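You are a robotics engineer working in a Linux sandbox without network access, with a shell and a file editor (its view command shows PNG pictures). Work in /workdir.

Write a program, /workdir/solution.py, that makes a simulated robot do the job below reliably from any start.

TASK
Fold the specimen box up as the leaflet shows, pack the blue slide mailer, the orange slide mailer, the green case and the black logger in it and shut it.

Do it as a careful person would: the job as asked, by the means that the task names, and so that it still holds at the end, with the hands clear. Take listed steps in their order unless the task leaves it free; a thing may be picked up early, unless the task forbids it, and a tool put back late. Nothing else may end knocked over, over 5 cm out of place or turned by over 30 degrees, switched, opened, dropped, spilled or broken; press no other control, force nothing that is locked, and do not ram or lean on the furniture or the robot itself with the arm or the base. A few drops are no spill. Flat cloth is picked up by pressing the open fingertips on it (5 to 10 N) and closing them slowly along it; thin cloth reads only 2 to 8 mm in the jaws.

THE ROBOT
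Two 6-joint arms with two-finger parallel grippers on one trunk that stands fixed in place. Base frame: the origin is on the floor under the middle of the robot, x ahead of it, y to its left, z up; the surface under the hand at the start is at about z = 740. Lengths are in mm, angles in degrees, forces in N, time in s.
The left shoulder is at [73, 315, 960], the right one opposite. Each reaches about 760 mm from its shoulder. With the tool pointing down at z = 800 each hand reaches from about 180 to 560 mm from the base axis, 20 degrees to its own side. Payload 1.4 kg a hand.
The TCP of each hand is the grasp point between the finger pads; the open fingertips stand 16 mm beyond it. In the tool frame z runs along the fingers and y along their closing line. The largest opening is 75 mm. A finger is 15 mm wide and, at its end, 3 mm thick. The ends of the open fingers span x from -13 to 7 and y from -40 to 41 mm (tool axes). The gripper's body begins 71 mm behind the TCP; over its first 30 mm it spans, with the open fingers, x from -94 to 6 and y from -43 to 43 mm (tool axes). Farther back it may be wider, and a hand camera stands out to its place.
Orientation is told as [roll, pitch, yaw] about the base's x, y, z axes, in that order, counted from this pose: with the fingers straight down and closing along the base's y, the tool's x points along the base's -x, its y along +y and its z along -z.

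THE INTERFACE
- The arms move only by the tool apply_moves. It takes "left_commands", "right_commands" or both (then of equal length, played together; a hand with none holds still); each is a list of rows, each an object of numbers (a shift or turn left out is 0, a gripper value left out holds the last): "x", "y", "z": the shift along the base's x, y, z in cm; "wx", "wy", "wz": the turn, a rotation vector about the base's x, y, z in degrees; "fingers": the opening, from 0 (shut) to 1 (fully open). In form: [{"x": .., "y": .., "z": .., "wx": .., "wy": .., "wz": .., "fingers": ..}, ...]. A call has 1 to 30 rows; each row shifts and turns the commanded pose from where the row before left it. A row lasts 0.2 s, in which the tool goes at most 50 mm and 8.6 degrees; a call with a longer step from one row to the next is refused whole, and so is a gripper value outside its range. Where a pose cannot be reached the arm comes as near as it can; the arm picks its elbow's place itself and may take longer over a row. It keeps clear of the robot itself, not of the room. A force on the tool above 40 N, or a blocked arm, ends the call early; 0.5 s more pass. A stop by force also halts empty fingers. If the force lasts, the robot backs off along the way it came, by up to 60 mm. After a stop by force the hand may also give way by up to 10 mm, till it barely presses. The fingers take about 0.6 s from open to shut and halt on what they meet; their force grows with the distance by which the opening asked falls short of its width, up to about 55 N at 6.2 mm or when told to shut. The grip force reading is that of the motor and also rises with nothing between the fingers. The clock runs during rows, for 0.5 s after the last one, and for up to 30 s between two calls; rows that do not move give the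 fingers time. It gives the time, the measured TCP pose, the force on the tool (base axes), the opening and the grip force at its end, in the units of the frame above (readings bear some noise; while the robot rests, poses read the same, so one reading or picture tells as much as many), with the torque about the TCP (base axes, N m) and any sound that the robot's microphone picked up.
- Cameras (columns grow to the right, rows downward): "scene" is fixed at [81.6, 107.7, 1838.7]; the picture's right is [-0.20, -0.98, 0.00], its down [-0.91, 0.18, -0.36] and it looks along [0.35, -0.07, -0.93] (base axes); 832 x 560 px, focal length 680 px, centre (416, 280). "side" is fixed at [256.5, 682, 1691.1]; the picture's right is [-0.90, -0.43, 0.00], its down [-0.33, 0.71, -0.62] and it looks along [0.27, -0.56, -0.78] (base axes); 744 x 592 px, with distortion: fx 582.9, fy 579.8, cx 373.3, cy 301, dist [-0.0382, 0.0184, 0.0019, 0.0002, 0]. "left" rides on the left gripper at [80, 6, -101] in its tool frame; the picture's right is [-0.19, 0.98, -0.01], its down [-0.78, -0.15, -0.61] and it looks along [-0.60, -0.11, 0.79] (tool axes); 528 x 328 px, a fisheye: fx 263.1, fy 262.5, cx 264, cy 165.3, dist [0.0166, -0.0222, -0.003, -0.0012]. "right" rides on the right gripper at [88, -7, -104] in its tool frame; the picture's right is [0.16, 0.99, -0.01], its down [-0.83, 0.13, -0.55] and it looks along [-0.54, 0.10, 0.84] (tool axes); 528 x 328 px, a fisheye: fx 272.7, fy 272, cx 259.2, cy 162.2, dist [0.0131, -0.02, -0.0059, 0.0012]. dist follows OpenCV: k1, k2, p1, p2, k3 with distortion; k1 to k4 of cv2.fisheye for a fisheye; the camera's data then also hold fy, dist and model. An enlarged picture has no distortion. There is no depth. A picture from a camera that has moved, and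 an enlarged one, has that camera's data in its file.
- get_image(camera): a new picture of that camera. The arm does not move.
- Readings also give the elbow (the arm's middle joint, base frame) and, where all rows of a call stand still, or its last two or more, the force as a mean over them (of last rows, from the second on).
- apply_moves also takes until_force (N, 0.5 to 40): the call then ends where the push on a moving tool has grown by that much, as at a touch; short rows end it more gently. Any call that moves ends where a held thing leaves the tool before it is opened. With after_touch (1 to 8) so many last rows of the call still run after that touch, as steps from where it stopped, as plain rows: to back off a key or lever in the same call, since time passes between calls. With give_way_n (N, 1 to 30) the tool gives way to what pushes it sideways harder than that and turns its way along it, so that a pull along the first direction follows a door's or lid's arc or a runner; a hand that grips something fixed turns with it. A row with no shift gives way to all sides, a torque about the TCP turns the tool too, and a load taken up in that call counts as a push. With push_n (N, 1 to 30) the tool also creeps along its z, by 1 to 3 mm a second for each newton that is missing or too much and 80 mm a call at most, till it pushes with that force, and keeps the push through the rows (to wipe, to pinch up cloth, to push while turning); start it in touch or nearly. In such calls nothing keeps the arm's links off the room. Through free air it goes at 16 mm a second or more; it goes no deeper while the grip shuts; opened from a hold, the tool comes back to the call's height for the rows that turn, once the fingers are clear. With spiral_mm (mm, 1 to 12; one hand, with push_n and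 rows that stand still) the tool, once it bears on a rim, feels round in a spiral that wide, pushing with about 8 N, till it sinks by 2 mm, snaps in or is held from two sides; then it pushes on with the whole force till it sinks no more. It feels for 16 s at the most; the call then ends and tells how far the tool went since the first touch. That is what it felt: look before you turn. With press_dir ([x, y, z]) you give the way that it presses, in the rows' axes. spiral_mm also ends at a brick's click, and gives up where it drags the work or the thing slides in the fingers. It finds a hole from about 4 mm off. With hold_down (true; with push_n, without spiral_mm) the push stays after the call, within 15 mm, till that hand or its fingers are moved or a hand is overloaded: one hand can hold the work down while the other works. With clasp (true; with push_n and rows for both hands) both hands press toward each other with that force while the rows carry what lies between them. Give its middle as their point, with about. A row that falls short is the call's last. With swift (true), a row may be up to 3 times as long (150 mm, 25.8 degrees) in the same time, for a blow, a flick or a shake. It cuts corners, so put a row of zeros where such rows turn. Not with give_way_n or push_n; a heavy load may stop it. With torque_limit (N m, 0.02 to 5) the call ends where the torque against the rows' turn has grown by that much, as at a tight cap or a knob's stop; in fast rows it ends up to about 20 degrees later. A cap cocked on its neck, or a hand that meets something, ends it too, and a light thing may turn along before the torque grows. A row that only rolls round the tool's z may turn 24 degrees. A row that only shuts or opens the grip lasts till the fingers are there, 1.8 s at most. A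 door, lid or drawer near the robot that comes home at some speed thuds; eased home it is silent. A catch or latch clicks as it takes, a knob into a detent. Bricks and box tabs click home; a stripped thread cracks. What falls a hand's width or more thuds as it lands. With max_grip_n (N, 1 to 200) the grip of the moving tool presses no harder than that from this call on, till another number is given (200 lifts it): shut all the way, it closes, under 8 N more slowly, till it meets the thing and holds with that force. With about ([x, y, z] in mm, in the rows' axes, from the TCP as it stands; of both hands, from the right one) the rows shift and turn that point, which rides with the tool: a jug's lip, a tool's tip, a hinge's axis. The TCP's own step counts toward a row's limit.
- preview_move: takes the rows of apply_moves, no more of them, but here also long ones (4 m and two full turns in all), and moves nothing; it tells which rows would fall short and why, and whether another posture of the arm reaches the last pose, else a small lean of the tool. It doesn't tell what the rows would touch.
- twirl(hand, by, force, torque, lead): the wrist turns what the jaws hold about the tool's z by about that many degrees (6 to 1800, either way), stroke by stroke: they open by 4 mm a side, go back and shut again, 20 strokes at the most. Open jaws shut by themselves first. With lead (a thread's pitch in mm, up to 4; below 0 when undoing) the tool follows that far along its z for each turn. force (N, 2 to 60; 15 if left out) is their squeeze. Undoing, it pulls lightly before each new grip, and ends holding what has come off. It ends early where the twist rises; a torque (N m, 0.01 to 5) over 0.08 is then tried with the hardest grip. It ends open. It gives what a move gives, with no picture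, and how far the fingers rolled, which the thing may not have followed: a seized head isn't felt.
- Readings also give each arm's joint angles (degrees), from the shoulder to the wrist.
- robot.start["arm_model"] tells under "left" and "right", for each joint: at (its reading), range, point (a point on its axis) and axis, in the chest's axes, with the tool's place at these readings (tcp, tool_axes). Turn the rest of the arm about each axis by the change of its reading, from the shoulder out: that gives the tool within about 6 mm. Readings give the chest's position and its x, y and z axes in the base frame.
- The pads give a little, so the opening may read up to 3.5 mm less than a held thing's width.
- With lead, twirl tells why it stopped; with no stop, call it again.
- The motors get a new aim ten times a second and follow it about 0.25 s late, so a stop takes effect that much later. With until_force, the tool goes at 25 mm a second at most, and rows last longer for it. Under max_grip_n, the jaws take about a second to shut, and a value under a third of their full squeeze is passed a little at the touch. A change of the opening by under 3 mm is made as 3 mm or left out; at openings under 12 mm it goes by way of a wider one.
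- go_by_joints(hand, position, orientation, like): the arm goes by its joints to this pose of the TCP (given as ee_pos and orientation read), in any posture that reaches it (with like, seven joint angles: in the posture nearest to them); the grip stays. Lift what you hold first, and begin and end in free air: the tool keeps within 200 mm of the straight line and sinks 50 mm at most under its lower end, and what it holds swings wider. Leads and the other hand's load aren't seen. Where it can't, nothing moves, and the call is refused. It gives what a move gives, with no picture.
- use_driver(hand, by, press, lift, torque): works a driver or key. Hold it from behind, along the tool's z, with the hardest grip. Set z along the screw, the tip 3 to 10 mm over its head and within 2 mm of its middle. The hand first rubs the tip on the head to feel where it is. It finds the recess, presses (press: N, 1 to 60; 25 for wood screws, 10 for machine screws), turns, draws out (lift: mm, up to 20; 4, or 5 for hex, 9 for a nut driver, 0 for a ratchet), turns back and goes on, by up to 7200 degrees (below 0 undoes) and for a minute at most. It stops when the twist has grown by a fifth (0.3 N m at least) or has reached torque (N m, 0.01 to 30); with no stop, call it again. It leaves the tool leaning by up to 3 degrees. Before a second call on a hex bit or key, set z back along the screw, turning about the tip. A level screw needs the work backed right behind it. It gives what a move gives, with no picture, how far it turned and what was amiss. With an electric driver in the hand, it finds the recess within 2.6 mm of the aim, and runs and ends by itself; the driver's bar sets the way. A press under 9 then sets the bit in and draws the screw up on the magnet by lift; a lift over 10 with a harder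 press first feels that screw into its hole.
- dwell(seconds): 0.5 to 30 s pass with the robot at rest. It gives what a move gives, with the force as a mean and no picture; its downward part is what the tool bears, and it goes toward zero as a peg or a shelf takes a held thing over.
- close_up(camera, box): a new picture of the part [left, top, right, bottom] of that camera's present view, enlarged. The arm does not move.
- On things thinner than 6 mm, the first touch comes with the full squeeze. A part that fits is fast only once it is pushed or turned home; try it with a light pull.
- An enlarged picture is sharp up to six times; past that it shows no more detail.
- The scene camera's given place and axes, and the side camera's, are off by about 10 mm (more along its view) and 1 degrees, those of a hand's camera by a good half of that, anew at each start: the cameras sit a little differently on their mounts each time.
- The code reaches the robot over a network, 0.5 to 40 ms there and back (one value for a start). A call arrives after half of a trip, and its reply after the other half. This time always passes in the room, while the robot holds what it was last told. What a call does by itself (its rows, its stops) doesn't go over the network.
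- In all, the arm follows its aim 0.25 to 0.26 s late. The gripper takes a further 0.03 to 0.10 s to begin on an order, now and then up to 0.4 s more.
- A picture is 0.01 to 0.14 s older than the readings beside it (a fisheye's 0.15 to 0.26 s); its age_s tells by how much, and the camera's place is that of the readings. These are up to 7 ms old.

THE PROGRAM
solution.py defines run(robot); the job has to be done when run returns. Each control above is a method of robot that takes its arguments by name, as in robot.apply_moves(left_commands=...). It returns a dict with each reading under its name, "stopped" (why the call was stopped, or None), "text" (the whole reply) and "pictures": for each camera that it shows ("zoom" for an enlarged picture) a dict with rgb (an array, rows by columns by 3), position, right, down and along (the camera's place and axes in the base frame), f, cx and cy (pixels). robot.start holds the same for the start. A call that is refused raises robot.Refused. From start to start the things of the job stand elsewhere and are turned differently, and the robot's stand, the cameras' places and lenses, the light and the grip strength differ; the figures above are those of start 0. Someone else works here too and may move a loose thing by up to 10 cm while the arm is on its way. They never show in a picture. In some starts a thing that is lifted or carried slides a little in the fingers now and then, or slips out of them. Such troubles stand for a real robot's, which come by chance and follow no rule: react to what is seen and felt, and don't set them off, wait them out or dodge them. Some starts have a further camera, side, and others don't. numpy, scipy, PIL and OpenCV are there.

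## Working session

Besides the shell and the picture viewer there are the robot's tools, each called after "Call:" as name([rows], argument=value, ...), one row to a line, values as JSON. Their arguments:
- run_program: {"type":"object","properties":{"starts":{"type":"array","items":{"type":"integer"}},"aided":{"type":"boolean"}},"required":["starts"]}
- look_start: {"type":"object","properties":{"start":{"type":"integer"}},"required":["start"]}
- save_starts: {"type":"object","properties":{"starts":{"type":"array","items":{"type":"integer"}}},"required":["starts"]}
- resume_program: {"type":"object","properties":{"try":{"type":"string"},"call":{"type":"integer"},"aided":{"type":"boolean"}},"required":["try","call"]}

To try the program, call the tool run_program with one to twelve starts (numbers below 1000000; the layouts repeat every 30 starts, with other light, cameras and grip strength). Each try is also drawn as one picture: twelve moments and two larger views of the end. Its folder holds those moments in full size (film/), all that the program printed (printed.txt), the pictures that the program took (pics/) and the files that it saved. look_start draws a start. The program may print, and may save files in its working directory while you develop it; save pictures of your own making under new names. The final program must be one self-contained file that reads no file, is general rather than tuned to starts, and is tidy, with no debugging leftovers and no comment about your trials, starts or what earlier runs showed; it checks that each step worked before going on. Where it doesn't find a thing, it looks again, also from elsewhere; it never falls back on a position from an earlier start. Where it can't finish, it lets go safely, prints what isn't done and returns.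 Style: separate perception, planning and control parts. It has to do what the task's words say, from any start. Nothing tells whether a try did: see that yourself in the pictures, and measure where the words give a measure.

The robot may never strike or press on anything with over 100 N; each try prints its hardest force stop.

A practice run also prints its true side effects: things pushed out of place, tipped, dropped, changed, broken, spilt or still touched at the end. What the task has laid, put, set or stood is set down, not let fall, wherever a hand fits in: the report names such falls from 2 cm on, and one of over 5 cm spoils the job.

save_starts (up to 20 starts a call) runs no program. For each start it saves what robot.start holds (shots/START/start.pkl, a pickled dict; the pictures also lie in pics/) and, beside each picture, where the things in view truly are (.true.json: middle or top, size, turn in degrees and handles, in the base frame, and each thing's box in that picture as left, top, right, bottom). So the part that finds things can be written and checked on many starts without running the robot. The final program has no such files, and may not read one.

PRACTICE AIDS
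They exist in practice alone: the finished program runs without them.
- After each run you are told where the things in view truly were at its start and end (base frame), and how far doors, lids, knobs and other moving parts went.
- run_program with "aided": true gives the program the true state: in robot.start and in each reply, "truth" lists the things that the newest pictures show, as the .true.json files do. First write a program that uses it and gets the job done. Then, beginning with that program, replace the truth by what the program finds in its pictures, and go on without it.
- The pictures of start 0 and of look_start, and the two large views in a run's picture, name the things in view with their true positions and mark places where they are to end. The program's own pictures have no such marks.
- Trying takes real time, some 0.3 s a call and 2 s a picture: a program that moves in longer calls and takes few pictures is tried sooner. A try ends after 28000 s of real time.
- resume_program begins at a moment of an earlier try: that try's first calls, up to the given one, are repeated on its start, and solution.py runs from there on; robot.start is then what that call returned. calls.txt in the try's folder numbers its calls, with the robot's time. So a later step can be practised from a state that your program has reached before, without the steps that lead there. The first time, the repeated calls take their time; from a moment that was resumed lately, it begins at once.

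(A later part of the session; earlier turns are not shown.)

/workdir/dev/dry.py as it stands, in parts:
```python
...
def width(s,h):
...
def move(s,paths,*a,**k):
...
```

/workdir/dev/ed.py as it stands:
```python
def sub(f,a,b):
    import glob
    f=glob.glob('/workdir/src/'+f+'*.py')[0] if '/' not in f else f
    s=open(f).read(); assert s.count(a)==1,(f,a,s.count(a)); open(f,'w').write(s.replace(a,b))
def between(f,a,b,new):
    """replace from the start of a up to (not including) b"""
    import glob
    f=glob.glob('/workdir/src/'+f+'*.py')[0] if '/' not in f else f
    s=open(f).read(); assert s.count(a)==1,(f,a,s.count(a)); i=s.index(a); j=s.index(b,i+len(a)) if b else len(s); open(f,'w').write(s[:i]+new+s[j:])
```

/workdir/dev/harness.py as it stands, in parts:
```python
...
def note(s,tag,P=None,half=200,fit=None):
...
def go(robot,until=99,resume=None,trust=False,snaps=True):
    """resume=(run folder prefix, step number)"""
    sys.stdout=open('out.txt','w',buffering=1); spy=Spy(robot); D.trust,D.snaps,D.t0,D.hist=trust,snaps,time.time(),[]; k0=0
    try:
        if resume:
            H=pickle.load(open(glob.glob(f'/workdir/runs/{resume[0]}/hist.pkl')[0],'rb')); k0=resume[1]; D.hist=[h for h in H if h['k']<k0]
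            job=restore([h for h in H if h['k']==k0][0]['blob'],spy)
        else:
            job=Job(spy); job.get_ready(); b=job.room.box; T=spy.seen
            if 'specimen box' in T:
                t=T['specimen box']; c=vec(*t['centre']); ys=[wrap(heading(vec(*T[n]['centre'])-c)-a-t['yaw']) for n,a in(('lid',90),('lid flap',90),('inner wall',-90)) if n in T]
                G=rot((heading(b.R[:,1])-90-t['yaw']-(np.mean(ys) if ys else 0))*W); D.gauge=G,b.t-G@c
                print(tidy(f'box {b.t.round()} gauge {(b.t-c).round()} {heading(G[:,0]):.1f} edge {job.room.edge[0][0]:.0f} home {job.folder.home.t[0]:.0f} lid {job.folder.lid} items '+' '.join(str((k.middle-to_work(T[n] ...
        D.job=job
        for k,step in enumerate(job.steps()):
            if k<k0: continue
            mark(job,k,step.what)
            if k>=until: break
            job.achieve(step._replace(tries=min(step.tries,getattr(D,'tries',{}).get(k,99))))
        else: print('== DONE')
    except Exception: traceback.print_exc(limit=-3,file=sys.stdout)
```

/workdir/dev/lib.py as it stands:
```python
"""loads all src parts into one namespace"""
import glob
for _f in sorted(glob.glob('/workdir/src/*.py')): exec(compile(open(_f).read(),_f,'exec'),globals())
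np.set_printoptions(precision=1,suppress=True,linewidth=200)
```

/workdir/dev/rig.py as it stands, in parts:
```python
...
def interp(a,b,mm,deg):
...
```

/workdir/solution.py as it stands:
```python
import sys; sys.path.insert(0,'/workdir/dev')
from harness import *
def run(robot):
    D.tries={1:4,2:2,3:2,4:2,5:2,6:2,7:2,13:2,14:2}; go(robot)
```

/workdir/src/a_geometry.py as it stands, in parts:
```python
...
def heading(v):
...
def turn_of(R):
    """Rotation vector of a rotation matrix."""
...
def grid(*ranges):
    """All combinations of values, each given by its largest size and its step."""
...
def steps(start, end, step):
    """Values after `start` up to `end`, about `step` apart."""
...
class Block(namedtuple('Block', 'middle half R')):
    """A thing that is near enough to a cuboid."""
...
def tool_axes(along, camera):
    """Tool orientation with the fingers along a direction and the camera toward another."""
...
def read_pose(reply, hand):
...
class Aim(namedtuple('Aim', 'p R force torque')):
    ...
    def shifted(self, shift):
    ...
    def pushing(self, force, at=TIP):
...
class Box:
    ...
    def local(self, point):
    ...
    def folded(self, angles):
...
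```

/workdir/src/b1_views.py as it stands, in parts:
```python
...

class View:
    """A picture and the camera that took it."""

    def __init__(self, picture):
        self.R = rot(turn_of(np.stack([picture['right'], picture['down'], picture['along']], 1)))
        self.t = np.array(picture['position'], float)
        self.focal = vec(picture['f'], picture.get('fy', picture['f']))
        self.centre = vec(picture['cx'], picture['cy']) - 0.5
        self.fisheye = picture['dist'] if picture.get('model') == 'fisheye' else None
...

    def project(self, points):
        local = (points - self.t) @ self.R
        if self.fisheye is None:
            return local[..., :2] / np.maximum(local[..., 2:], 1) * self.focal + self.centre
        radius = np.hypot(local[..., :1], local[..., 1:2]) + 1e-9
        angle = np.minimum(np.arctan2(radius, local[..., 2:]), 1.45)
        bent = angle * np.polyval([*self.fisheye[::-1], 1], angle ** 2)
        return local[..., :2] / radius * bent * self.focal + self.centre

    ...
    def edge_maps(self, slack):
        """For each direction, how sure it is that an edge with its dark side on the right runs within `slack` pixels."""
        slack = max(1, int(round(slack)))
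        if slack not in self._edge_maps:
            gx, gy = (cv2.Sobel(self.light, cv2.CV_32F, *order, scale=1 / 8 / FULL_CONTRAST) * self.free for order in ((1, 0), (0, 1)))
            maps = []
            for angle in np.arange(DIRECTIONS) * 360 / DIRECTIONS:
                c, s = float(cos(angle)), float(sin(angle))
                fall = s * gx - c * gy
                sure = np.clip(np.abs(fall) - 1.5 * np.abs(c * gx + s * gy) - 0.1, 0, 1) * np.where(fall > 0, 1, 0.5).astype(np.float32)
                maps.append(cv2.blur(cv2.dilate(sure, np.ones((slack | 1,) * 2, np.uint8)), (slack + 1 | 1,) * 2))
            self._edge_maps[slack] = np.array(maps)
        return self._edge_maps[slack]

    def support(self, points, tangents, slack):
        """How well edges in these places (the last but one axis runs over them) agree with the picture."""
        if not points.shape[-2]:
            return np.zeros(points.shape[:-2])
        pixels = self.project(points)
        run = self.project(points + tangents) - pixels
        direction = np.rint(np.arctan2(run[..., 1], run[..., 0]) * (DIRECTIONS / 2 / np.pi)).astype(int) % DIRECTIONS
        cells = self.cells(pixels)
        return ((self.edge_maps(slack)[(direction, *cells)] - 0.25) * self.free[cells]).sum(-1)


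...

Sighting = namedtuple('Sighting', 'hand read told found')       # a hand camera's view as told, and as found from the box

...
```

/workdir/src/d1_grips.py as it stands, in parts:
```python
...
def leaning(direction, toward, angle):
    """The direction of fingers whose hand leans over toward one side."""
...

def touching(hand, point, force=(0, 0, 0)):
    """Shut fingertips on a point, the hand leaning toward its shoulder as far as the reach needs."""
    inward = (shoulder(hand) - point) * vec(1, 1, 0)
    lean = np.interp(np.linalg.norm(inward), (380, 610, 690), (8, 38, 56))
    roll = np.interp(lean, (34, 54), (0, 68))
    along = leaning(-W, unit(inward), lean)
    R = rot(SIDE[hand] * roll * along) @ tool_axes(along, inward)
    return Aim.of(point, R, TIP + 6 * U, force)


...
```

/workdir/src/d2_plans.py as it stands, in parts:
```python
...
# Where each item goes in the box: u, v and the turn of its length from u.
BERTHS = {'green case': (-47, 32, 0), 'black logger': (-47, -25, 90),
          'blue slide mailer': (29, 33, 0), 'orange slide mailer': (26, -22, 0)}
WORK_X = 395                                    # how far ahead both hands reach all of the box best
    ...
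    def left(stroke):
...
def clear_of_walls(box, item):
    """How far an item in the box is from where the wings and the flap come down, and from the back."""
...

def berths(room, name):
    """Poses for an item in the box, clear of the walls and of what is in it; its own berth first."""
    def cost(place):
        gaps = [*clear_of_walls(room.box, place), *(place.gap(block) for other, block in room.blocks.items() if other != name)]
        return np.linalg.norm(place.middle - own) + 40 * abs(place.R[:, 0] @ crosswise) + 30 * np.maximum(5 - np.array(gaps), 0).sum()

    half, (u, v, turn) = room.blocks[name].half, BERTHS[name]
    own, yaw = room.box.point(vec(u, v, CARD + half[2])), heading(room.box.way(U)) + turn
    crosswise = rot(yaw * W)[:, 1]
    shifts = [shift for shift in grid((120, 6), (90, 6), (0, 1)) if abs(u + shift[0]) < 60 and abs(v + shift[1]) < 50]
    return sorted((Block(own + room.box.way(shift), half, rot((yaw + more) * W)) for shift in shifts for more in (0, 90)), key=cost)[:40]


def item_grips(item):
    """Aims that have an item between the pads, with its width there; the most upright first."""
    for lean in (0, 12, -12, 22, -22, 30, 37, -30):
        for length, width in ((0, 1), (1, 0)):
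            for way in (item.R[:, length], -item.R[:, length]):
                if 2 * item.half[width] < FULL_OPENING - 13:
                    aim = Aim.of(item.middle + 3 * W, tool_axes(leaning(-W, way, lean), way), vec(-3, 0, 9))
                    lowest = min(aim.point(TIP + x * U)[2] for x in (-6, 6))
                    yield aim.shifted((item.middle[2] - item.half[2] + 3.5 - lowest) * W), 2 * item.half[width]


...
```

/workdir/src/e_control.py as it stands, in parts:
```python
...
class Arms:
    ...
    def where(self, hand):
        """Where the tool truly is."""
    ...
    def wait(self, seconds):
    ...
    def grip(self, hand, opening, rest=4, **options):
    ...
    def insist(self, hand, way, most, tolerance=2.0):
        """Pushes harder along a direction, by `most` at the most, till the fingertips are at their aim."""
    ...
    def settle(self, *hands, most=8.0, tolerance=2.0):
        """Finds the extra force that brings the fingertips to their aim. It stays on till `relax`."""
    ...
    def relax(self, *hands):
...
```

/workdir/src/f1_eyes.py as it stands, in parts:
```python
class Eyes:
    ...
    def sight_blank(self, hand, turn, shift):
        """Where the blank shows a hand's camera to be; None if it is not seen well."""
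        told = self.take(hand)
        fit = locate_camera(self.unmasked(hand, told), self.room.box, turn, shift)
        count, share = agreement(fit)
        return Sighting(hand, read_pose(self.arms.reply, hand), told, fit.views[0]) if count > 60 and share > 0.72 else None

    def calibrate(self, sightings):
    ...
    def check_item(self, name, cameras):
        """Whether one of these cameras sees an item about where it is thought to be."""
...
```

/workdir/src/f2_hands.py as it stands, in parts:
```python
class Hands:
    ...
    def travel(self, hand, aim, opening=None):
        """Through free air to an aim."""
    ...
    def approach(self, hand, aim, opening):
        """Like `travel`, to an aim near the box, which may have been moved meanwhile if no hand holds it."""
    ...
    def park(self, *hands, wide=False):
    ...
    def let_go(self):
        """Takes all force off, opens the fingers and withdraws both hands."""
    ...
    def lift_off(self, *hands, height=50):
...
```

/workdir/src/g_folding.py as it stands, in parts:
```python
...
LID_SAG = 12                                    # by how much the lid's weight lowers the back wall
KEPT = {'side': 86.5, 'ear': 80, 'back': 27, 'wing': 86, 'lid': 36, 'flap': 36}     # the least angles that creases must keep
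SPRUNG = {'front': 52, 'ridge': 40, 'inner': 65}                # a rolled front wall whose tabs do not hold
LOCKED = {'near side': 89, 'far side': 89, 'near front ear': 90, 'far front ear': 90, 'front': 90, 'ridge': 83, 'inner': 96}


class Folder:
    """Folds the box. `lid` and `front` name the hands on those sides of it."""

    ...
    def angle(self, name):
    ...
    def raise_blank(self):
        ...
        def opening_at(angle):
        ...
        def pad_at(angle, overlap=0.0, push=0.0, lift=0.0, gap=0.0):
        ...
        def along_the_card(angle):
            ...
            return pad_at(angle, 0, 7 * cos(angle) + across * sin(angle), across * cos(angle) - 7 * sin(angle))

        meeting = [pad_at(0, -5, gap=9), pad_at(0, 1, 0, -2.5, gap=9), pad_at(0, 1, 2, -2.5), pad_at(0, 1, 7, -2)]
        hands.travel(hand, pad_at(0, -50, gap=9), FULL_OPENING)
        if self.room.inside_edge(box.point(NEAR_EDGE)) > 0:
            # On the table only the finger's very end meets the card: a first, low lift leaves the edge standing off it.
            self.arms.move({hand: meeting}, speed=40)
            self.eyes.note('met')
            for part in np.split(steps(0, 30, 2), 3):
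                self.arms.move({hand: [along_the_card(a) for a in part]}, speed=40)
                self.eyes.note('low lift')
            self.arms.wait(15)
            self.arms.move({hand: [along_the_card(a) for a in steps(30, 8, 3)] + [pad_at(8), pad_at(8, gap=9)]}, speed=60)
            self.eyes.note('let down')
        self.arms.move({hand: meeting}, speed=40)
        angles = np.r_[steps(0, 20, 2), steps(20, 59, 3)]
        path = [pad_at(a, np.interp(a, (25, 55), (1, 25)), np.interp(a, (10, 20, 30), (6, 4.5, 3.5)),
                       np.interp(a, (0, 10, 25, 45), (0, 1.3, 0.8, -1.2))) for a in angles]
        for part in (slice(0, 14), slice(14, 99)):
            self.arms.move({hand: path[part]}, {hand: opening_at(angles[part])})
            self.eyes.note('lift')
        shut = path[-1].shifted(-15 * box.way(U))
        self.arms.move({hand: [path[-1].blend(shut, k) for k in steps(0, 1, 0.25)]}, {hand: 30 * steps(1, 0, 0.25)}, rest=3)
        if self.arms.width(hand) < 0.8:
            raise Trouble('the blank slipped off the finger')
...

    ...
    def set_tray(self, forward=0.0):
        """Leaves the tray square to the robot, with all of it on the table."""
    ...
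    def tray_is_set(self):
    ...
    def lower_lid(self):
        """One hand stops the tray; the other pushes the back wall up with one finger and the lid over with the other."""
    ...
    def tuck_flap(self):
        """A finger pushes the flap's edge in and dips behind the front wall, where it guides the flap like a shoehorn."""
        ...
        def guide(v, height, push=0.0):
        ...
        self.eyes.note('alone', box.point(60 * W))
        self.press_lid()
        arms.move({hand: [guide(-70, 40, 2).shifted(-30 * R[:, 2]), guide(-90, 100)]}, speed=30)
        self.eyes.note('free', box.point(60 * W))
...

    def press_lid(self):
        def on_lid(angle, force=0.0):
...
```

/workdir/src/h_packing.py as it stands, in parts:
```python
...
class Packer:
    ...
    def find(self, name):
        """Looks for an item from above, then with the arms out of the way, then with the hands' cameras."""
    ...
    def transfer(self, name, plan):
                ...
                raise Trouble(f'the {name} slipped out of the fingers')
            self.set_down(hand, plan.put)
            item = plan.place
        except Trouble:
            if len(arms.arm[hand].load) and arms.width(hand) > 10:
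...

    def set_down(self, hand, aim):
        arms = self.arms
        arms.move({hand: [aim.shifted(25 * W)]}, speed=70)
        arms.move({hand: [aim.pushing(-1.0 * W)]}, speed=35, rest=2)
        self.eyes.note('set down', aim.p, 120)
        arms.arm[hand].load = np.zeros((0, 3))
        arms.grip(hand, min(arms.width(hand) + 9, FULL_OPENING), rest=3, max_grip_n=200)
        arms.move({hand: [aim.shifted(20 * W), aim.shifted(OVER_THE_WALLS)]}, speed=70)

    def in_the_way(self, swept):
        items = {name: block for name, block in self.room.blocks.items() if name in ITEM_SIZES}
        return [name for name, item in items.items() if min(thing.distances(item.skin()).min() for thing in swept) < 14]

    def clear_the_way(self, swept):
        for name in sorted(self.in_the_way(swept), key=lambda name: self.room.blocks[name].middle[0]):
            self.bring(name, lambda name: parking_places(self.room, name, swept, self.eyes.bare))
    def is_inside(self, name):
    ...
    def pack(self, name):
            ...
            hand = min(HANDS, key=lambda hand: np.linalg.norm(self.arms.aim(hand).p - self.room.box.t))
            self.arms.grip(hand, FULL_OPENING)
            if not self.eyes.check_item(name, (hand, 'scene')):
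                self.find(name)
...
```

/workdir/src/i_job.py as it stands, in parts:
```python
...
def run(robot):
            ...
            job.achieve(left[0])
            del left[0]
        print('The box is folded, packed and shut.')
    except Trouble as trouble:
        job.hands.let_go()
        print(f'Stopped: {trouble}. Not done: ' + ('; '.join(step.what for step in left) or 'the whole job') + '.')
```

View /workdir/pics/m.png

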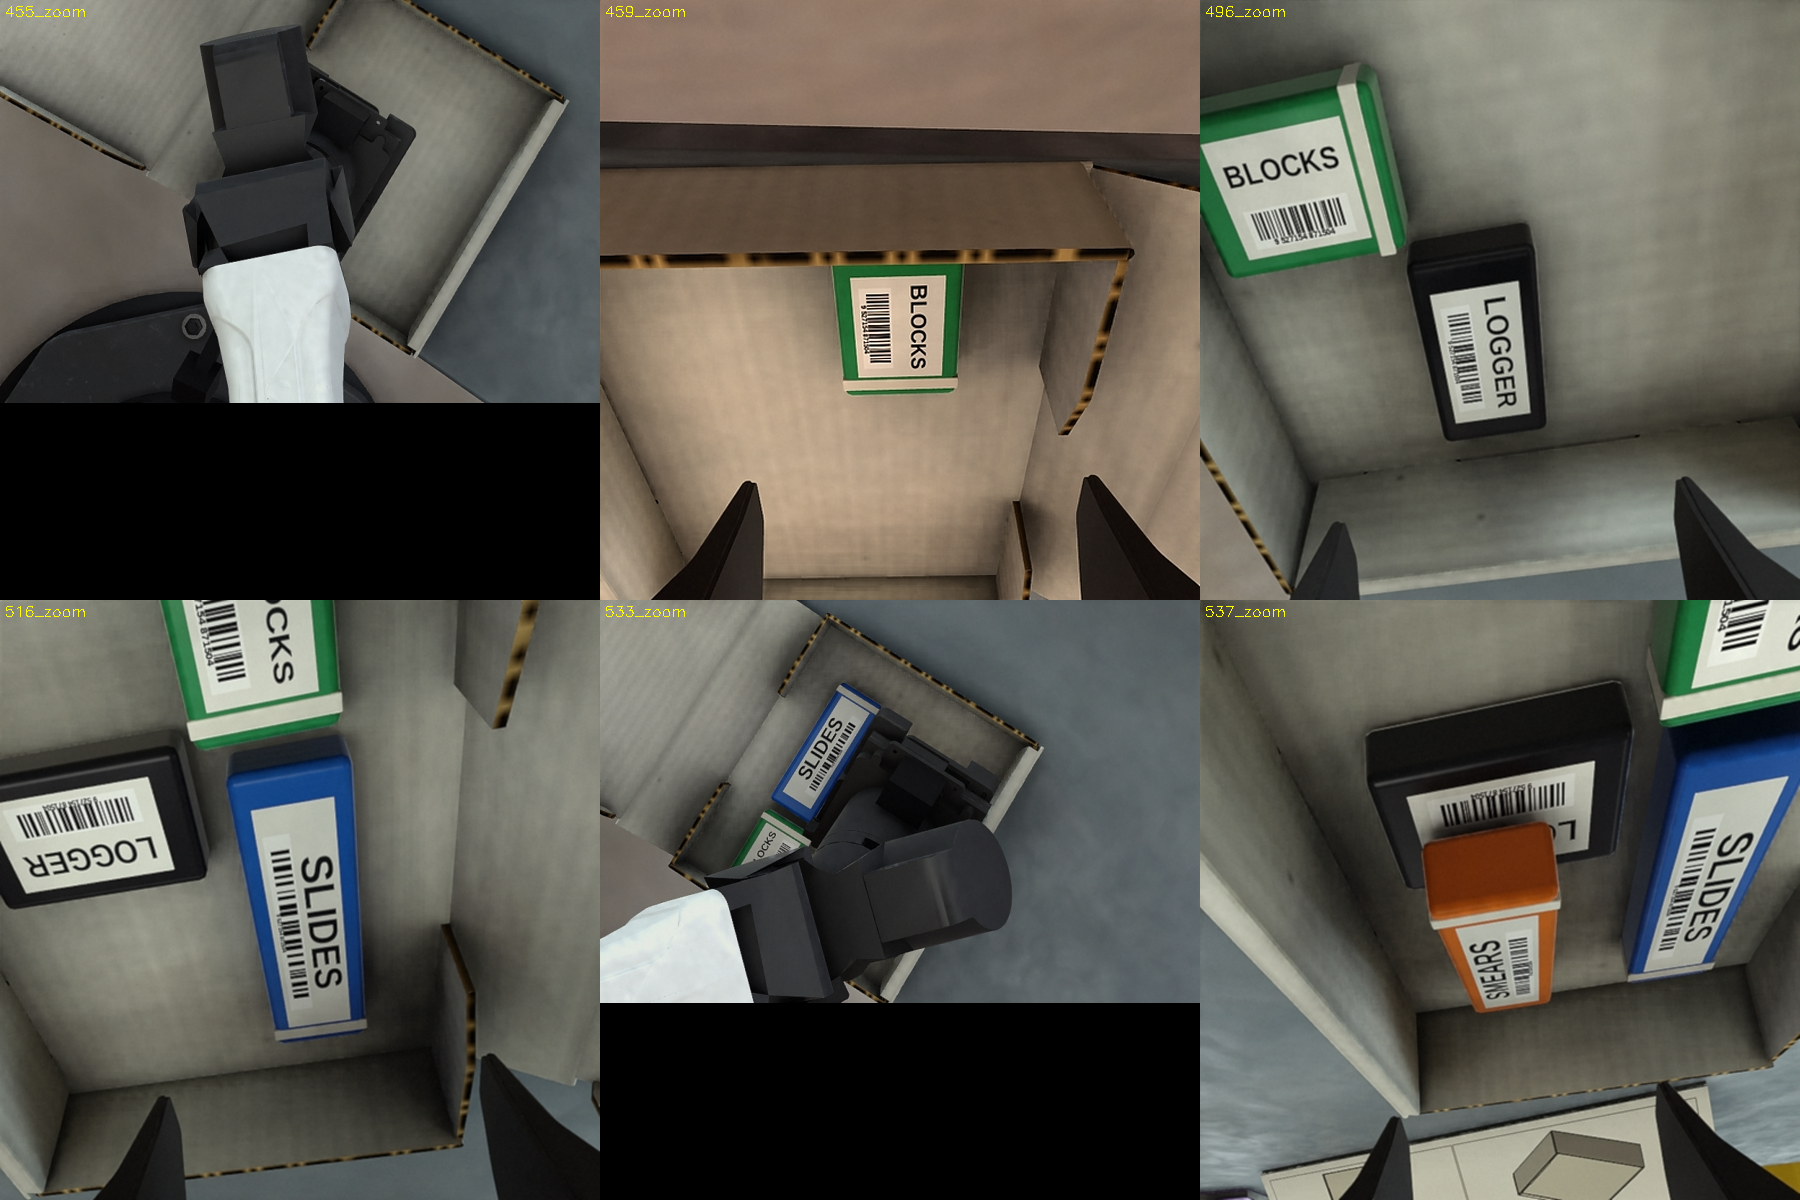

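```bash
cd /workdir; cp -r src src_ctx10; cd dev; cat > /tmp/e1.py <<'E'
from ed import *
# memory
between('b1','class View:','    def project(self, points):','''class Camera:
    """The axes and the place of a camera."""

    def __init__(self, R, t):
        self.R, self.t = R, t

    def placed(self, R, t):
        camera = copy.copy(self)
        camera.R, camera.t = R, t
        return camera

    def nudged(self, turn, shift=0.0, about=None):
        about, R = self.t if about is None else about, rot(turn)
        return self.placed(R @ self.R, about + R @ (self.t - about) + shift)


class View(Camera):
    """A camera and the picture that it took."""

    def __init__(self, picture):
        super().__init__(rot(turn_of(np.stack([picture['right'], picture['down'], picture['along']], 1))), vec(*picture['position']))
        self.focal = vec(picture['f'], picture.get('fy', picture['f']))
        self.centre = vec(picture['cx'], picture['cy']) - 0.5
        self.fisheye = picture['dist'] if picture.get('model') == 'fisheye' else None
        self.rgb = np.asarray(picture['rgb'], np.float32)
        self.light = cv2.GaussianBlur(np.log(self.rgb @ np.float32([0.2, 0.4, 0.4]) + 25), (0, 0), 0.8)
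        self.free = np.pad(np.ones(np.subtract(self.light.shape, 6), np.uint8), 3)      # 0 where nothing is seen
        self._edge_maps = {}

''')
sub('b1',"""        \"\"\"For each direction, how sure it is that an edge with its dark side on the right runs within `slack` pixels.\"\"\"""","""        \"\"\"For each direction, how sure it is (in percent) that an edge with its dark side on the right runs within `slack` pixels.\"\"\"""")
sub('b1',"""                sure = np.clip(np.abs(fall) - 1.5 * np.abs(c * gx + s * gy) - 0.1, 0, 1) * np.where(fall > 0, 1, 0.5).astype(np.float32)
""","""                sure = np.clip(np.abs(fall) - 1.5 * np.abs(c * gx + s * gy) - 0.1, 0, 1)
                sure = (50.4 * (sure + sure * (fall > 0))).astype(np.uint8)
""")
sub('b1',"(self.edge_maps(slack)[(direction, *cells)] - 0.25)","(self.edge_maps(slack)[(direction, *cells)] / 100 - 0.25)")
sub('b1',"# a hand camera's view as told, and as found from the box","# a hand's camera as told, and as found from the box")
sub('f1',"""        return Sighting(hand, read_pose(self.arms.reply, hand), told, fit.views[0]) if count > 60 and share > 0.72 else None
""","""        cameras = (Camera(view.R, view.t) for view in (told, *fit.views))
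        return Sighting(hand, read_pose(self.arms.reply, hand), *cameras) if count > 60 and share > 0.72 else None
""")
# raise_blank
sub('g_',"""            for part in np.split(steps(0, 30, 2), 3):
                self.arms.move({hand: [along_the_card(a) for a in part]}, speed=40)
                self.eyes.note('low lift')
""","""            for low in (0, 10, 20):
                self.arms.move({hand: [along_the_card(a) for a in steps(low, low + 10, 2)]}, speed=40)
            self.eyes.note('low lift')
""")
between('g_',"        angles = np.r_[steps(0, 20, 2), steps(20, 59, 3)]","        shut = path[-1].shifted","""        for angles in (np.r_[steps(0, 20, 2), steps(20, 32, 3)], steps(32, 59, 3)):
            path = [pad_at(a, np.interp(a, (25, 55), (1, 25)), np.interp(a, (10, 20, 30), (6, 4.5, 3.5)),
                           np.interp(a, (0, 10, 25, 45), (0, 1.3, 0.8, -1.2))) for a in angles]
            self.arms.move({hand: path}, {hand: opening_at(angles)})
            self.eyes.note('lift')
""")
sub('g_',"'lid': 36, 'flap': 36}","'lid': 30, 'flap': 36}")
# shut
between('g_',"        self.press_lid()\n",None,'''        hands.travel(self.lid, on_lid(box, 77).shifted(40 * W), 0)
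        arms.move({self.lid: [on_lid(box, 77), on_lid(box, 88, 4)]}, speed=30)
        arms.insist(self.lid, -W, 5, 13)
        self.room.box = box.folded(LID_STATES['nearly shut'])
        self.eyes.note('pressed', box.point(60 * W))
        arms.move({hand: [guide(-70, 40, 2).shifted(-30 * R[:, 2]), guide(-90, 100)]}, speed=30)
        arms.insist(hand, W, 8, 10)
        self.eyes.note('free', box.point(60 * W))

    def shut(self):
        """Does what is still missing of shutting the lid, lets it go, and looks from the front whether it stays down."""
        hands, arms = self.hands, self.arms
        if self.angle('back') + self.angle('lid') < 165:
            if not self.tray_is_set():
                self.set_tray()
            self.lower_lid()
            self.tuck_flap()
        else:
            hands.approach(self.lid, on_lid(self.room.box, 77).shifted(40 * W), 0)
        box = self.room.box.folded(LID_STATES['shut'])
        arms.move({self.lid: [on_lid(box, 95, 6)]}, speed=30)
        arms.insist(self.lid, -W, 8)
        self.room.box = box
        self.eyes.note('home', box.point(60 * W))
        hands.travel(self.front, box.aim(vec(20, -170, 50), leaning(-W, -V, 50), -U), FULL_OPENING)
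        arms.wait(20)
        hands.lift_off(self.lid, height=70)
        hands.park(self.lid)
        arms.wait(10)
        self.eyes.see(or_else=[box.folded(angles) for state, angles in LID_STATES.items() if state != 'shut'])

    def is_shut(self):
        """The lid stays down by itself only if it and its wings are between the walls, and the flap bears on the front wall from inside."""
        return self.angle('back') + self.angle('lid') > 172
''')
sub('g_',"""'front': 90, 'ridge': 83, 'inner': 96}
""","""'front': 90, 'ridge': 83, 'inner': 96}
LID_STATES = {state: dict(zip(('back', 'lid', 'flap'), angles)) for state, angles in {
    'shut': (88, 94, 86), 'nearly shut': (87, 88, 91), 'ajar': (86, 81, 96),
    'flap outside': (85, 72, 60), 'open': (82, 55, 55), 'fallen back': (50, 55, 55)}.items()}
""")
sub('d1',"def touching(hand,",'''def on_lid(box, angle, force=0.0):
    """Shut fingertips that press down on the lid, which has this angle."""
    point = box.folded({'lid': angle}).point(vec(0, 237, -CARD), 'lid')
    return Aim.of(point, tool_axes(box.way(leaning(-W, V, 50)), box.way(V)), TIP + 6 * U, -force * W)


def touching(hand,''')
sub('i_',"""            del left[0]
        print('The box is folded, packed and shut.')
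    except Trouble as trouble:
        job.hands.let_go()
        print(f'Stopped: {trouble}. Not done: ' + ('; '.join(step.what for step in left) or 'the whole job') + '.')
""","""            del left[0]
        print('The box is folded, packed and shut.')
    except Trouble as trouble:
        print(f'Stopped: {trouble}. Not done: ' + ('; '.join(step.what for step in left) or 'the whole job') + '.')
    job.hands.let_go()
""")
sub('/workdir/dev/harness.py',"        else: print('== DONE')","        else: job.hands.let_go(); print('== DONE')")
# berths
sub('d2',"""BERTHS = {'green case': (-47, 32, 0), 'black logger': (-47, -25, 90),
          'blue slide mailer': (29, 33, 0), 'orange slide mailer': (26, -22, 0)}""","""BERTHS = {'green case': (-47, 34, 0), 'black logger': (-47, -24, 90),
          'blue slide mailer': (30, 33, 0), 'orange slide mailer': (28, -22, 0)}""")
between('d2',"def berths(room, name):","def item_grips",'''def own_berth(box, name, half):
    u, v, turn = BERTHS[name]
    return Block(box.point(vec(u, v, CARD + half[2])), half, rot((heading(box.way(U)) + turn) * W))


def berths(room, name):
    """Poses for an item in the box, clear of the walls, of what is in it and of what is still to come; its own berth first."""
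    def cost(place):
        gaps = vec(*clear_of_walls(box, place), *(place.gap(block) for other, block in room.blocks.items() if other != name))
        return (np.linalg.norm(place.middle - own.middle) + 40 * abs(place.R[:, 0] @ own.R[:, 1]) + 15 * np.maximum(4 - gaps, 0).sum()
                + 8 * sum(max(-place.gap(block), 0) for block in to_come))

    box, names = room.box, list(BERTHS)
    own = own_berth(box, name, room.blocks[name].half)
    to_come = [own_berth(box, other, ITEM_SIZES[other] / 2) for other in names[names.index(name) + 1:]]
    middles = own.middle + box.way(grid((120, 6), (90, 6), (0, 1)))
    middles = middles[(np.abs(box.local(middles))[:, :2] < (60, 50)).all(1)]
    return sorted((Block(middle, own.half, rot(turn * W) @ own.R) for middle in middles for turn in (0, 90)), key=cost)[:40]


''')
sub('h_',"""            self.set_down(hand, plan.put)
            item = plan.place
""","""            item = plan.place._replace(middle=plan.place.middle + self.set_down(hand, plan.put))
""")
between('h_',"    def set_down(self, hand, aim):","    def in_the_way",'''    def set_down(self, hand, aim):
        """Returns how far beside its aim the item came down."""
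        arms = self.arms
        arms.move({hand: [aim.shifted(25 * W)]}, speed=70)
        arms.settle(hand, most=2, tolerance=2.5)
        arms.move({hand: [aim.pushing(-1.0 * W)]}, speed=35, rest=2)
        miss = (arms.where(hand).p - aim.p) * vec(1, 1, 0)
        self.eyes.note('set down', aim.p, 120)
        arms.arm[hand].load = np.zeros((0, 3))
        arms.grip(hand, min(arms.width(hand) + 9, FULL_OPENING), rest=3, max_grip_n=200)
        arms.move({hand: [aim.shifted(20 * W), aim.shifted(OVER_THE_WALLS)]}, speed=70)
        arms.relax(hand)
        return miss

''')
between('h_',"            self.arms.grip(hand, FULL_OPENING)\n",None,'''            placed = self.room.blocks[name]
            self.arms.grip(hand, FULL_OPENING)
            if not self.eyes.check_item(name, (hand, 'scene')):
                self.find(name)
            if np.linalg.norm(placed.middle - self.room.blocks[name].middle) < 15:     # a wall may hide part of it
                self.room.blocks[name] = placed
            if self.is_inside(name):
                self.packed.add(name)
''')
E
PYTHONPATH=. python3 /tmp/e1.py && python3 -c "import lib" && cat dry.py | head -120; ./o 052 '*' 'set down|gripped' | cut -c1-100 | awk '{printf "%s ; ", $0} /#####/{print ""}' | sed 's/\[[0-9]*|[0-9]*s|p[0-9]*\] //g' | head -c 4500
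```

```text
"""offline run of the whole job with faked perception: code errors, reach, clearances.  python3 dry.py START [seed] [until]"""
import harness, lib, inspect, time
from harness import *
S=pickle.load(open('/workdir/pics/survey.pkl','rb')); O=pickle.load(open('/workdir/pics/starts.pkl','rb'))
def boxblend(a,b,k):
    if a is b: return a
    w=turn_of(b.R@a.R.T); R=rot(w)
    if np.linalg.norm(w)<3: t=a.t+k*(b.t-a.t)
    else:
        ax=unit(w); d=b.t-R@a.t; dp=d-ax*(ax@d); c=np.linalg.lstsq(np.eye(3)-R,dp,rcond=1e-6)[0]; t=c+rot(k*w)@(a.t-c)+k*ax*(ax@d)
    return Box(rot(k*w)@a.R,t,{n:a.angles[n]+k*(b.angles[n]-a.angles[n]) for n in PANELS})
CN=['upper','elbow','fore','cuff','j5','j5b','cyl','body','body','stalk','cam']+['fing','fing','crank']*2
def pair(P):
    k=np.linspace(0,1,9)[:,None]; A,B=[p.ends[:,None,0]+(p.ends[:,None,1]-p.ends[:,None,0])*k for p in (P['left'],P['right'])]
    d=np.linalg.norm(A[:,None,:,None]-B[None,:,None,:],axis=-1).min((2,3))-CAPSULE_RADIUS[:,None]-CAPSULE_RADIUS
    i,j=np.unravel_index(d.argmin(),d.shape); return CN[i]+'/'+CN[j]

class Fake:
    class Refused(Exception): pass
    def __init__(s,n): s.start=pickle.load(open(f'/workdir/shots/{n}/start.pkl','rb')); s.clock=0
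    def __getattr__(s,name):
        def f(**k):
            s.clock+=k.get('seconds',0)+.2*len(k.get('left_commands') or k.get('right_commands') or [])+.5*(name=='apply_moves'); P=s.start['pictures']
            pics={'get_image':P,'close_up':{'zoom':P.get(k.get('camera'))}}.get(name,{})
            return {**s.start,'clock':s.clock,'stopped':None,'text':'','pictures':pics}
        return f
class T: cq={}; trace=[]; frames=[]; boxes=None; check=True
def frame_of(*names):
    f=sys._getframe()
    while f and f.f_code.co_name not in names: f=f.f_back
    return f
def width(s,h):
    f=frame_of('transfer')
    return f.f_locals['plan'].width if f and s.arm[h].opening==0 else max(s.arm[h].opening,2)
def commands(s,aims):
    out=real_commands(s,aims); T.cq.update({h:inverse(h,c.p,c.R)[0] for h,c in out.items()}); snap(s); return out
def snap(s): T.trace.append({h:(a.q,a.opening,T.cq.get(h,a.q)) for h,a in s.arm.items()})
def move(s,paths,*a,**k):
    flush(); T.before=T.job.room.box; f=frame_of('carry'); T.boxes=f and f.f_locals['boxes']; T.hands=list(paths); s.clicks+=not(os.environ.get('NOCLICK') and T.job.room.box.angles['ridge'] in(0,90) and not getattr(T,'sprung',0)); T.sprung=getattr(T,'sprung',0) or T.job.room.box.angles['ridge']==40
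    names=[]; f=sys._getframe(1)
    while len(names)<3:
        if f.f_code.co_name not in('move','grip','<lambda>'): names.append(f'{f.f_code.co_name}:{f.f_lineno}')
        f=f.f_back
    T.tag='<'.join(names); real_move(s,paths,*a,**k); snap(s)
def flush():
    Tr=T.trace; T.trace=[]
    if not Tr or not T.check or T.tag.startswith('travel'): return
    m={}; job=T.job; room=job.room
    def low(k,v,x=''):
        if v<m.get(k,(1e9,))[0]: m[k]=(v,x)
    for i,t in enumerate(Tr):
        if i%2 and i<len(Tr)-1: continue
        k=min(1,(i+1)/max(1,len(Tr)-1)); b=T.boxes[max(0,int(round(k*len(T.boxes)))-1)] if T.boxes else boxblend(T.before,room.box,k)
        P={h:Posture(job.arms.arm[h].model.forward(q),o) for h,(q,o,_) in t.items()}; C={h:Posture(forward(h,c),o) for h,(q,o,c) in t.items()}; N={h:Posture(forward(h,q),o) for h,(q,o,c) in t.items()}
        for nm,Q in(('CC',C),('CN',dict(left=C['left'],right=N['right'])),('NC',dict(left=N['left'],right=C['right']))):
            g=Q['left'].gap_to_arm(Q['right'])-int(os.environ.get('GAP',0)); low(nm,g,pair(Q) if g<0 else '')
        for h in T.hands: low(h[0]+' Cplate',C[h].gap_to(PLATE,False)-14)
        g=P['left'].gap_to_arm(P['right'])-20; low('arms',g,pair(P) if g<0 else '')
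        for h in T.hands:
            q=t[h][0]; mo=job.arms.arm[h].model; low(h[0]+' reach',mo.inverse(mo.aim(q))[1]-T.reach,tidy(str(q.round()))); low(h[0]+' plate',P[h].gap_to(PLATE,False)-20)
            c,r=P[h].balls(True); low(h[0]+' table',(c[:,2]-r)[r>0].min()-room.table-5)
            for n in PANELS: low(f'{h[0]} {n}',(b.block(n).distances(c)-r)[r>0].min())
            for n,B in room.blocks.items():
                if n=='leaflet' or not T.tag.startswith(('transfer','set_down','pull','lift_off')): low(f'{h[0]} {n}',(B.distances(c)-r).min())
        for n,B in room.blocks.items():
            if n not in job.packer.packed and not frame_of('pack'): low(f'box {n}',b.distances(B.skin()).min()-3)
    bad={k:v for k,v in m.items() if v[0]<0}
    T.frames.append((T.tag,{h:(P[h],) for h in P},room.box))
    if bad: print('  !',len(T.frames)-1,T.tag,'|',', '.join(f'{k} {v[0]:.0f} {v[1]}' for k,v in bad.items()))
def ready(job):
    s=T.start; room=job.room; b=Box(*O[s]['tb']); room.table=b.t[2]-1.5; room.edge=S[s]['edge']; l=Block(*S[s]['leaflet']); R=l.R@rot(25*V); T.job=job
    room.blocks['leaflet']=Block(l.middle-l.R@(l.half*(1,0,1))+R@(l.half*(1,0,1)),l.half,R)
    for n,t in {**O.get(s*31+30,O[s])['items'],**O[s]['items']}.items(): room.blocks[n]=Block(vec(*t['centre'][:2],room.table+t['size'][2]/2),vec(*t['size'])/2,rot(t['yaw']*W))
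    for k,n in enumerate(ITEM_SIZES): room.blocks.setdefault(n,Block(vec(420,480+70*k,room.table+9),ITEM_SIZES[n]/2,np.eye(3)))
    room.box=Box(b.R*vec(np.sign(b.R[1,1]),1,1),b.t); job.eyes.bare=vec(450,80,room.table)+grid((250,15),(560,15),(0,1))
    rng=np.random.default_rng(T.seed)
    for h in HANDS: job.arms.arm[h].remodel(Kinematics(h,Kinematics.DOUBTS*rng.normal(size=18)*bool(T.seed)))
    if os.environ.get('MODELS'):
        old=restore(pickle.load(open(glob.glob('/workdir/runs/'+os.environ['MODELS']+'/hist.pkl')[0],'rb'))[0]['blob'],Spy(Fake(s))); D.gauge=None
        for h in HANDS: job.arms.arm[h].remodel(old.arms.arm[h].model)
    job.hands.park(*HANDS,wide=True); job.folder=Folder(job.hands)
real_commands,real_move=Arms._commands,Arms.move
Arms._commands,Arms.move,Arms.width,Arms.where,Arms.resync=commands,move,width,lambda s,h:s.aim(h).pushing(0*W),lambda *a:None
Arms.postures=lambda s:[a.posture() for a in s.arm.values()]
Job.get_ready=ready
lib.track=lambda box,views,doubts,*a,**k:Fit(box,views,None,None,None); lib.merit=lambda f:0; harness.agreement=lib.agreement=lambda *a:(100,1.0)
lib.spot_in_tray=lambda *a:(None,0); lib.find_item=lambda view,table,name,*a:T.job.room.blocks.get(name); Eyes.table_colour=lambda *a:1
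VIEWS={}
Eyes.take=lambda s,c,p=None:s.told[c]; Eyes.unmasked=lambda s,c,v:v; harness.pack_view=lambda v:None; harness.dump=lambda j:b''
def dry(start,seed=0,until=99,check=True,reach=6):
    T.start,T.seed,T.trace,T.frames,T.check,T.reach=start,seed,[],[],check,reach if not seed else 1; os.makedirs(f'/tmp/dry{os.getpid()}',exist_ok=True); os.chdir(f'/tmp/dry{os.getpid()}'); out=sys.stdout
    go(Fake(start),until); flush(); sys.stdout=out; L=open('out.txt').read().split('\n')
    print(f'# {start}/{seed} {T.job.arms.reply["clock"]:.0f}s'); print('\n'.join(l[:230] for l in L if l and not l.startswith(('[','== ')) or 'DONE' in l))
def draw(frames,path='/workdir/pics/m.png',cols=4,S=0.62):
    ims=[]
    for tag,t,b in frames:
        im=np.full((660,430,3),255,np.uint8)
        for k,f in enumerate((lambda P:np.stack([215-P[...,1]*S,330-(P[...,0]-130)*S],-1),lambda P:np.stack([215-P[...,1]*S,650-(P[...,2]-730)*S],-1))):
            for h,col in(('left',(200,120,0)),('right',(0,120,220))):
                P=t[h][0]; ov=im.copy()
                for e,r in list(zip(P.ends,CAPSULE_RADIUS))[2:FINGERS_FROM]: a,c=f(e).astype(int); cv2.line(ov,tuple(a),tuple(c),col,int(2*r*S))
                for g in np.split(P.fingers,2): cv2.fillConvexPoly(ov,cv2.convexHull(f(g).astype(np.int32)),(40,40,40))
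                im=cv2.addWeighted(im,.6,ov,.4,0)
            for n,p in PANELS.items(): cv2.polylines(im,[f(b.point(np.c_[p.outline,np.zeros(len(p.outline))],n)).astype(np.int32)],True,(0,130,0),1,cv2.LINE_AA)
        cv2.line(im,(0,311),(430,311),(0,0,255),1); cv2.putText(im,tag,(4,12),0,.45,(0,0,0)); ims.append(im)
    while len(ims)%cols: ims.append(0*im+255)
    cv2.imwrite(path,np.vstack([np.hstack(ims[i:i+cols]) for i in range(0,len(ims),cols)]))
if __name__=='__main__': dry(*map(int,sys.argv[1:]))
##### 052_start901 ; 
gripped: |r e[-3 1 -1] F[1 0 0] g0 ; gripped: |r e[-3 2 -1] F[0 0 0] g28 ; set down: |r e[-2 -1 0] F[0 -1 1] g28 ; gripped: back=35 flap=-4 fw=90 nw=90 |l e[0 0 -4] F[0 0 2] g34 ; set down: |l e[-3 -2 -3] F[1 0 1] g34 ; gripped: |l e[-4 0 -3] F[0 0 -1] g32 ; set down: |l e[-4 -1 -1] F[-1 0 1] g32 ; gripped: |l e[-1 1 -3] F[0 -1 1] g28 ; set down: |l e[-4 0 -3] F[0 0 1] g28 ; gripped: |l e[0 -3 -3] F[-1 1 0] g28 ; set down: |l e[-3 -3 -1] F[1 0 3] g28 ; gripped: |r e[-1 3 -2] F[0 1 1] g28 ; set down: |r e[-4 3 -3] F[0 0 0] g28 ; ##### 052_start902 ; 
gripped: |r e[0 -3 -2] F[-1 1 -1] g36 ; set down: back=35 |r e[-4 -1 -4] F[0 -1 1] g36 ; gripped: |l e[-2 4 -2] F[1 0 2] g34 ; set down: |l e[-6 -1 -2] F[1 0 0] g34 ; gripped: |l e[-1 -2 -1] F[0 -1 0] g32 ; set down: |l e[-3 -1 -1] F[0 1 0] g32 ; gripped: |l e[3 -1 2] F[0 0 0] g32 ; set down: |l e[0 -4 12] F[-1 0 5] g32 ; ##### 052_start904 ; 
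##### 052_start905 ; 
gripped: |l e[-4 0 -3] F[0 1 0] g37 ; set down: |l e[-1 2 -2] F[1 0 3] g37 ; gripped: |r e[-2 -1 -1] F[-1 0 0] g30 ; set down: |r e[-2 0 -1] F[0 -1 4] g30 ; gripped: flap=-1 nw=90 |l e[0 -2 -2] F[1 0 1] g37 ; gripped: |l e[-3 -2 -3] F[-1 0 0] g37 ; set down: |l e[-4 -2 -3] F[0 0 0] g37 ; gripped: lid=-1 fw=92 |r e[-1 2 -1] F[0 0 1] g30 ; set down: |r e[-5 2 -1] F[0 0 4] g30 ; gripped: |l e[0 -3 -1] F[-1 1 0] g29 ; set down: |l e[-4 0 0] F[0 1 3] g29 ; gripped: |l e[-1 -2 -3] F[0 -1 0] g29 ; set down: |l e[-2 -2 -3] F[0 -1 3] g29 ; ##### 052_start907 ; 
gripped: |r e[0 0 -1] F[-1 0 2] g30 ; set down: |r e[-2 -1 -1] F[1 0 1] g30 ; gripped: flap=-10 nw=92 |l e[0 0 -1] F[-1 0 -1] g36 ; set down: back=34 |l e[-5 3 -3] F[0 -1 0] g36 ; gripped: |l e[-2 -1 -1] F[1 0 -1] g33 ; set down: |l e[-4 -1 -1] F[0 0 2] g33 ; gripped: |l e[0 4 -1] F[0 0 0] g30 ; set down: |l e[-4 0 -3] F[0 0 0] g30 ; gripped: lid=0 fw=92 |r e[-1 -1 -4] F[0 -2 0] g30 ; set down: |r e[-3 1 -4] F[-1 0 2] g30 ; ##### 052_start909 ; 
##### 052_start910 ; 
gripped: |l e[-4 -1 -2] F[0 0 0] g30 ; set down: |l e[-2 1 -1] F[1 0 3] g30 ; gripped: |r e[-1 -3 -2] F[0 -1 0] g35 ; set down: |r e[2 -3 4] F[1 0 6] g35 ; gripped: back=34 flap=-10 fw=92 nw=92 |r e[1 -4 1] F[-1 0 2] g35 ; set down: |r e[-2 -1 -4] F[0 0 0] g35 ; gripped: |r e[0 -1 -4] F[0 -1 1] g35 ; set down: |r e[0 -1 -4] F[-1 0 0] g35 ; gripped: |l e[0 -1 0] F[-1 -1 0] g16 ; set down: |l e[-6 1 -3] F[0 0 0] g16 ; gripped: |l e[-3 -1 -2] F[0 0 0] g30 ; set down: |l e[-3 5 -3] F[0 -1 1] g30 ; gripped: |l e[-3 0 -3] F[0 -1 2] g30 ; set down: |l e[-6 -3 -3] F[-1 0 2] g30 ; ##### 052_start912 ; 
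gripped: |r e[-2 2 -2] F[0 -1 -1] g29 ; set down: |r e[-2 -2 -1] F[0 0 0] g29 ; gripped: back=36 flap=-5 fw=92 nw=88 |l e[-2 2 -1] F[-1 0 0] g48 ; set down: |l e[-3 1 -2] F[-1 -1 0] g48 ; gripped: |l e[-2 3 -2] F[1 0 1] g36 ; set down: |l e[-3 -1 -1] F[-1 0 2] g36 ; gripped: |l e[0 2 -1] F[1 0 1] g34 ; set down: |l e[-3 2 0] F[0 0 2] g34 ; gripped: |r e[-1 1 -1] F[0 0 0] g29 ; set down: |r e[-3 -1 -2] F[-1 -1 1] g29 ; gripped: |l e[1 -5 -2] F[-1 0 -2] g29 ; set down: |l e[-2 -2 16] F[-1 1 8] g29 ; gripped: |r e[-1 -1 -2] F[0 0 0] g29 ; set down: |r e[-3 2 -3] F[-1 0 0] g29 ; ##### 052_start914 ; 
gripped: |r e[0 0 -2] F[-1 0 0] g52 ; set down: |r e[-3 0 -2] F[0 0 1] g52 ; gripped: |l e[-2 -1 -3] F[1 0 2] g35 ; set down: |l e[-2 2 -2] F[0 1 2] g35 ; gripped: back=36 |l e[0 -2 -3] F[1 1 0] g35 ; set down: |l e[-4 0 -3] F[0 0 2] g35 ; gripped: flap=-1 fw=92 nw=89 |r e[-3 -1 -2] F[0 -1 0] g29 ; gripped: |r e[-3 -1 -2] F[0 -1 0] g29 ; gripped: |r e[-2 -3 -2] F[0 1 1] g29 ; set down: |r e[-5 1 -3] F[0 0 1] g29 ; gripped: |l e[-2 -4 -2] F[-1 0 0] g29 ; set down: |l e[-4 -1 -3] F[0 0 2] g29 ; gripped: |l e[1 3 -1] F[-1 0 -1] g29 ; gripped: |l e[-1 3 -2] F[1 -1 1] g29 ; set down: |l e[1 -2 11] F[0 -1 4] g29 ; ##### 052_start918 ; 
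gripped: |r e[-2 3 -2] F[-1 0 0] g35 ; set down: |r e[-1 0 -2] F[0 0 0] g35 ; gripped: back=35 flap=-1 fw=92 nw=90 |r e[-2 0 -2] F[0 1 0] g34 ; set down: |r e[-4 1 -2] F[0 0 0] g34 ; gripped: |l e[2 -3 -1] F[0 0 0] g32 ; set down: |l e[1 3 -3] F[0 0 2] g32 ; gripped: |l e[2 -3 -2] F[-1 0 1] g31 ; set down: |l e[-2 0 -3] F[0 -1 4] g31 ; gripped: |l e[-1 1 -1] F[-1 1 0] g31 ; set down: |l e[-2 -2 -3] F[0 1 -1] g31 ; ##### 052_start921 ; 
##### 052_start926 ; 
gripped: |r e[-2 -3 -2] F[0 0 1] g29 ; set down: |r e[-6 0 -3] F[0 0 0] g29 ; gripped: flap=-1 |l e[-1 -3 -2] F[1 0 1] g37 ; set down: back=35 |l e[-3 0 -3] F[2 -2 -1] g37 ; gripped: |l e[1 2 -1] F[-1 0 0] g54 ; set do
```

```bash
cd /workdir/dev; cat > /tmp/e2.py <<'E'
from ed import *
sub('h_',"        arms.settle(hand, most=2, tolerance=2.5)\n","")
sub('h_',"        arms.relax(hand)\n","")
sub('d2',"""BERTHS = {'green case': (-47, 34, 0), 'black logger': (-47, -24, 90),
          'blue slide mailer': (30, 33, 0), 'orange slide mailer': (28, -22, 0)}""","""BERTHS = {'green case': (-46, 34, 0), 'black logger': (-46, -24, 90),
          'blue slide mailer': (31, 33, 0), 'orange slide mailer': (28, -22, 0)}""")
E
PYTHONPATH=. python3 /tmp/e2.py; time ./dryall 1 99; ./sum | grep -v 's;== DONE;$' | cut -c1-300; python3 warn.py -3 'crease.* flap$' | cut -c1-200 | head -40
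```

```text
lock_front:300<fold_front:217<achieve:98 CN j5/body 4 27:-15 17:-7 19:-6 25:-5
lock_front:300<fold_front:217<achieve:98 NC body/j5 3 0:-9 12:-8 2:-5
pinch:75<crease_wing:346<achieve:98 Cplate 1 13:-11
pinch:76<crease_wing:346<achieve:98 Cplate 1 13:-3
raise_blank:125<fold_sides:78<achieve:98 Cplate 1 13:-6
transfer:76<bring:60<pack:126 flap 1 2:-7
transfer:77<bring:60<pack:126 flap 1 2:-3
transfer:84<bring:60<pack:126 flap 1 2:-7
real	2m54.333s
user	5m39.051s
sys	0m1.759s
```

```bash
cd /workdir; dev/stub "D.tries={1:5,4:3,2:3,3:3,5:2,6:3,7:3,13:3,14:3}; go(robot)"; (while true; do free -m | awk '/Mem/{print $3}'; sleep 20; done > /tmp/mem.txt 2>&1 &) ; sleep 1; cat solution.py
```

```text
import sys; sys.path.insert(0,'/workdir/dev')
from harness import *
def run(robot):
    D.tries={1:5,4:3,2:3,3:3,5:2,6:3,7:3,13:3,14:3}; go(robot)
```

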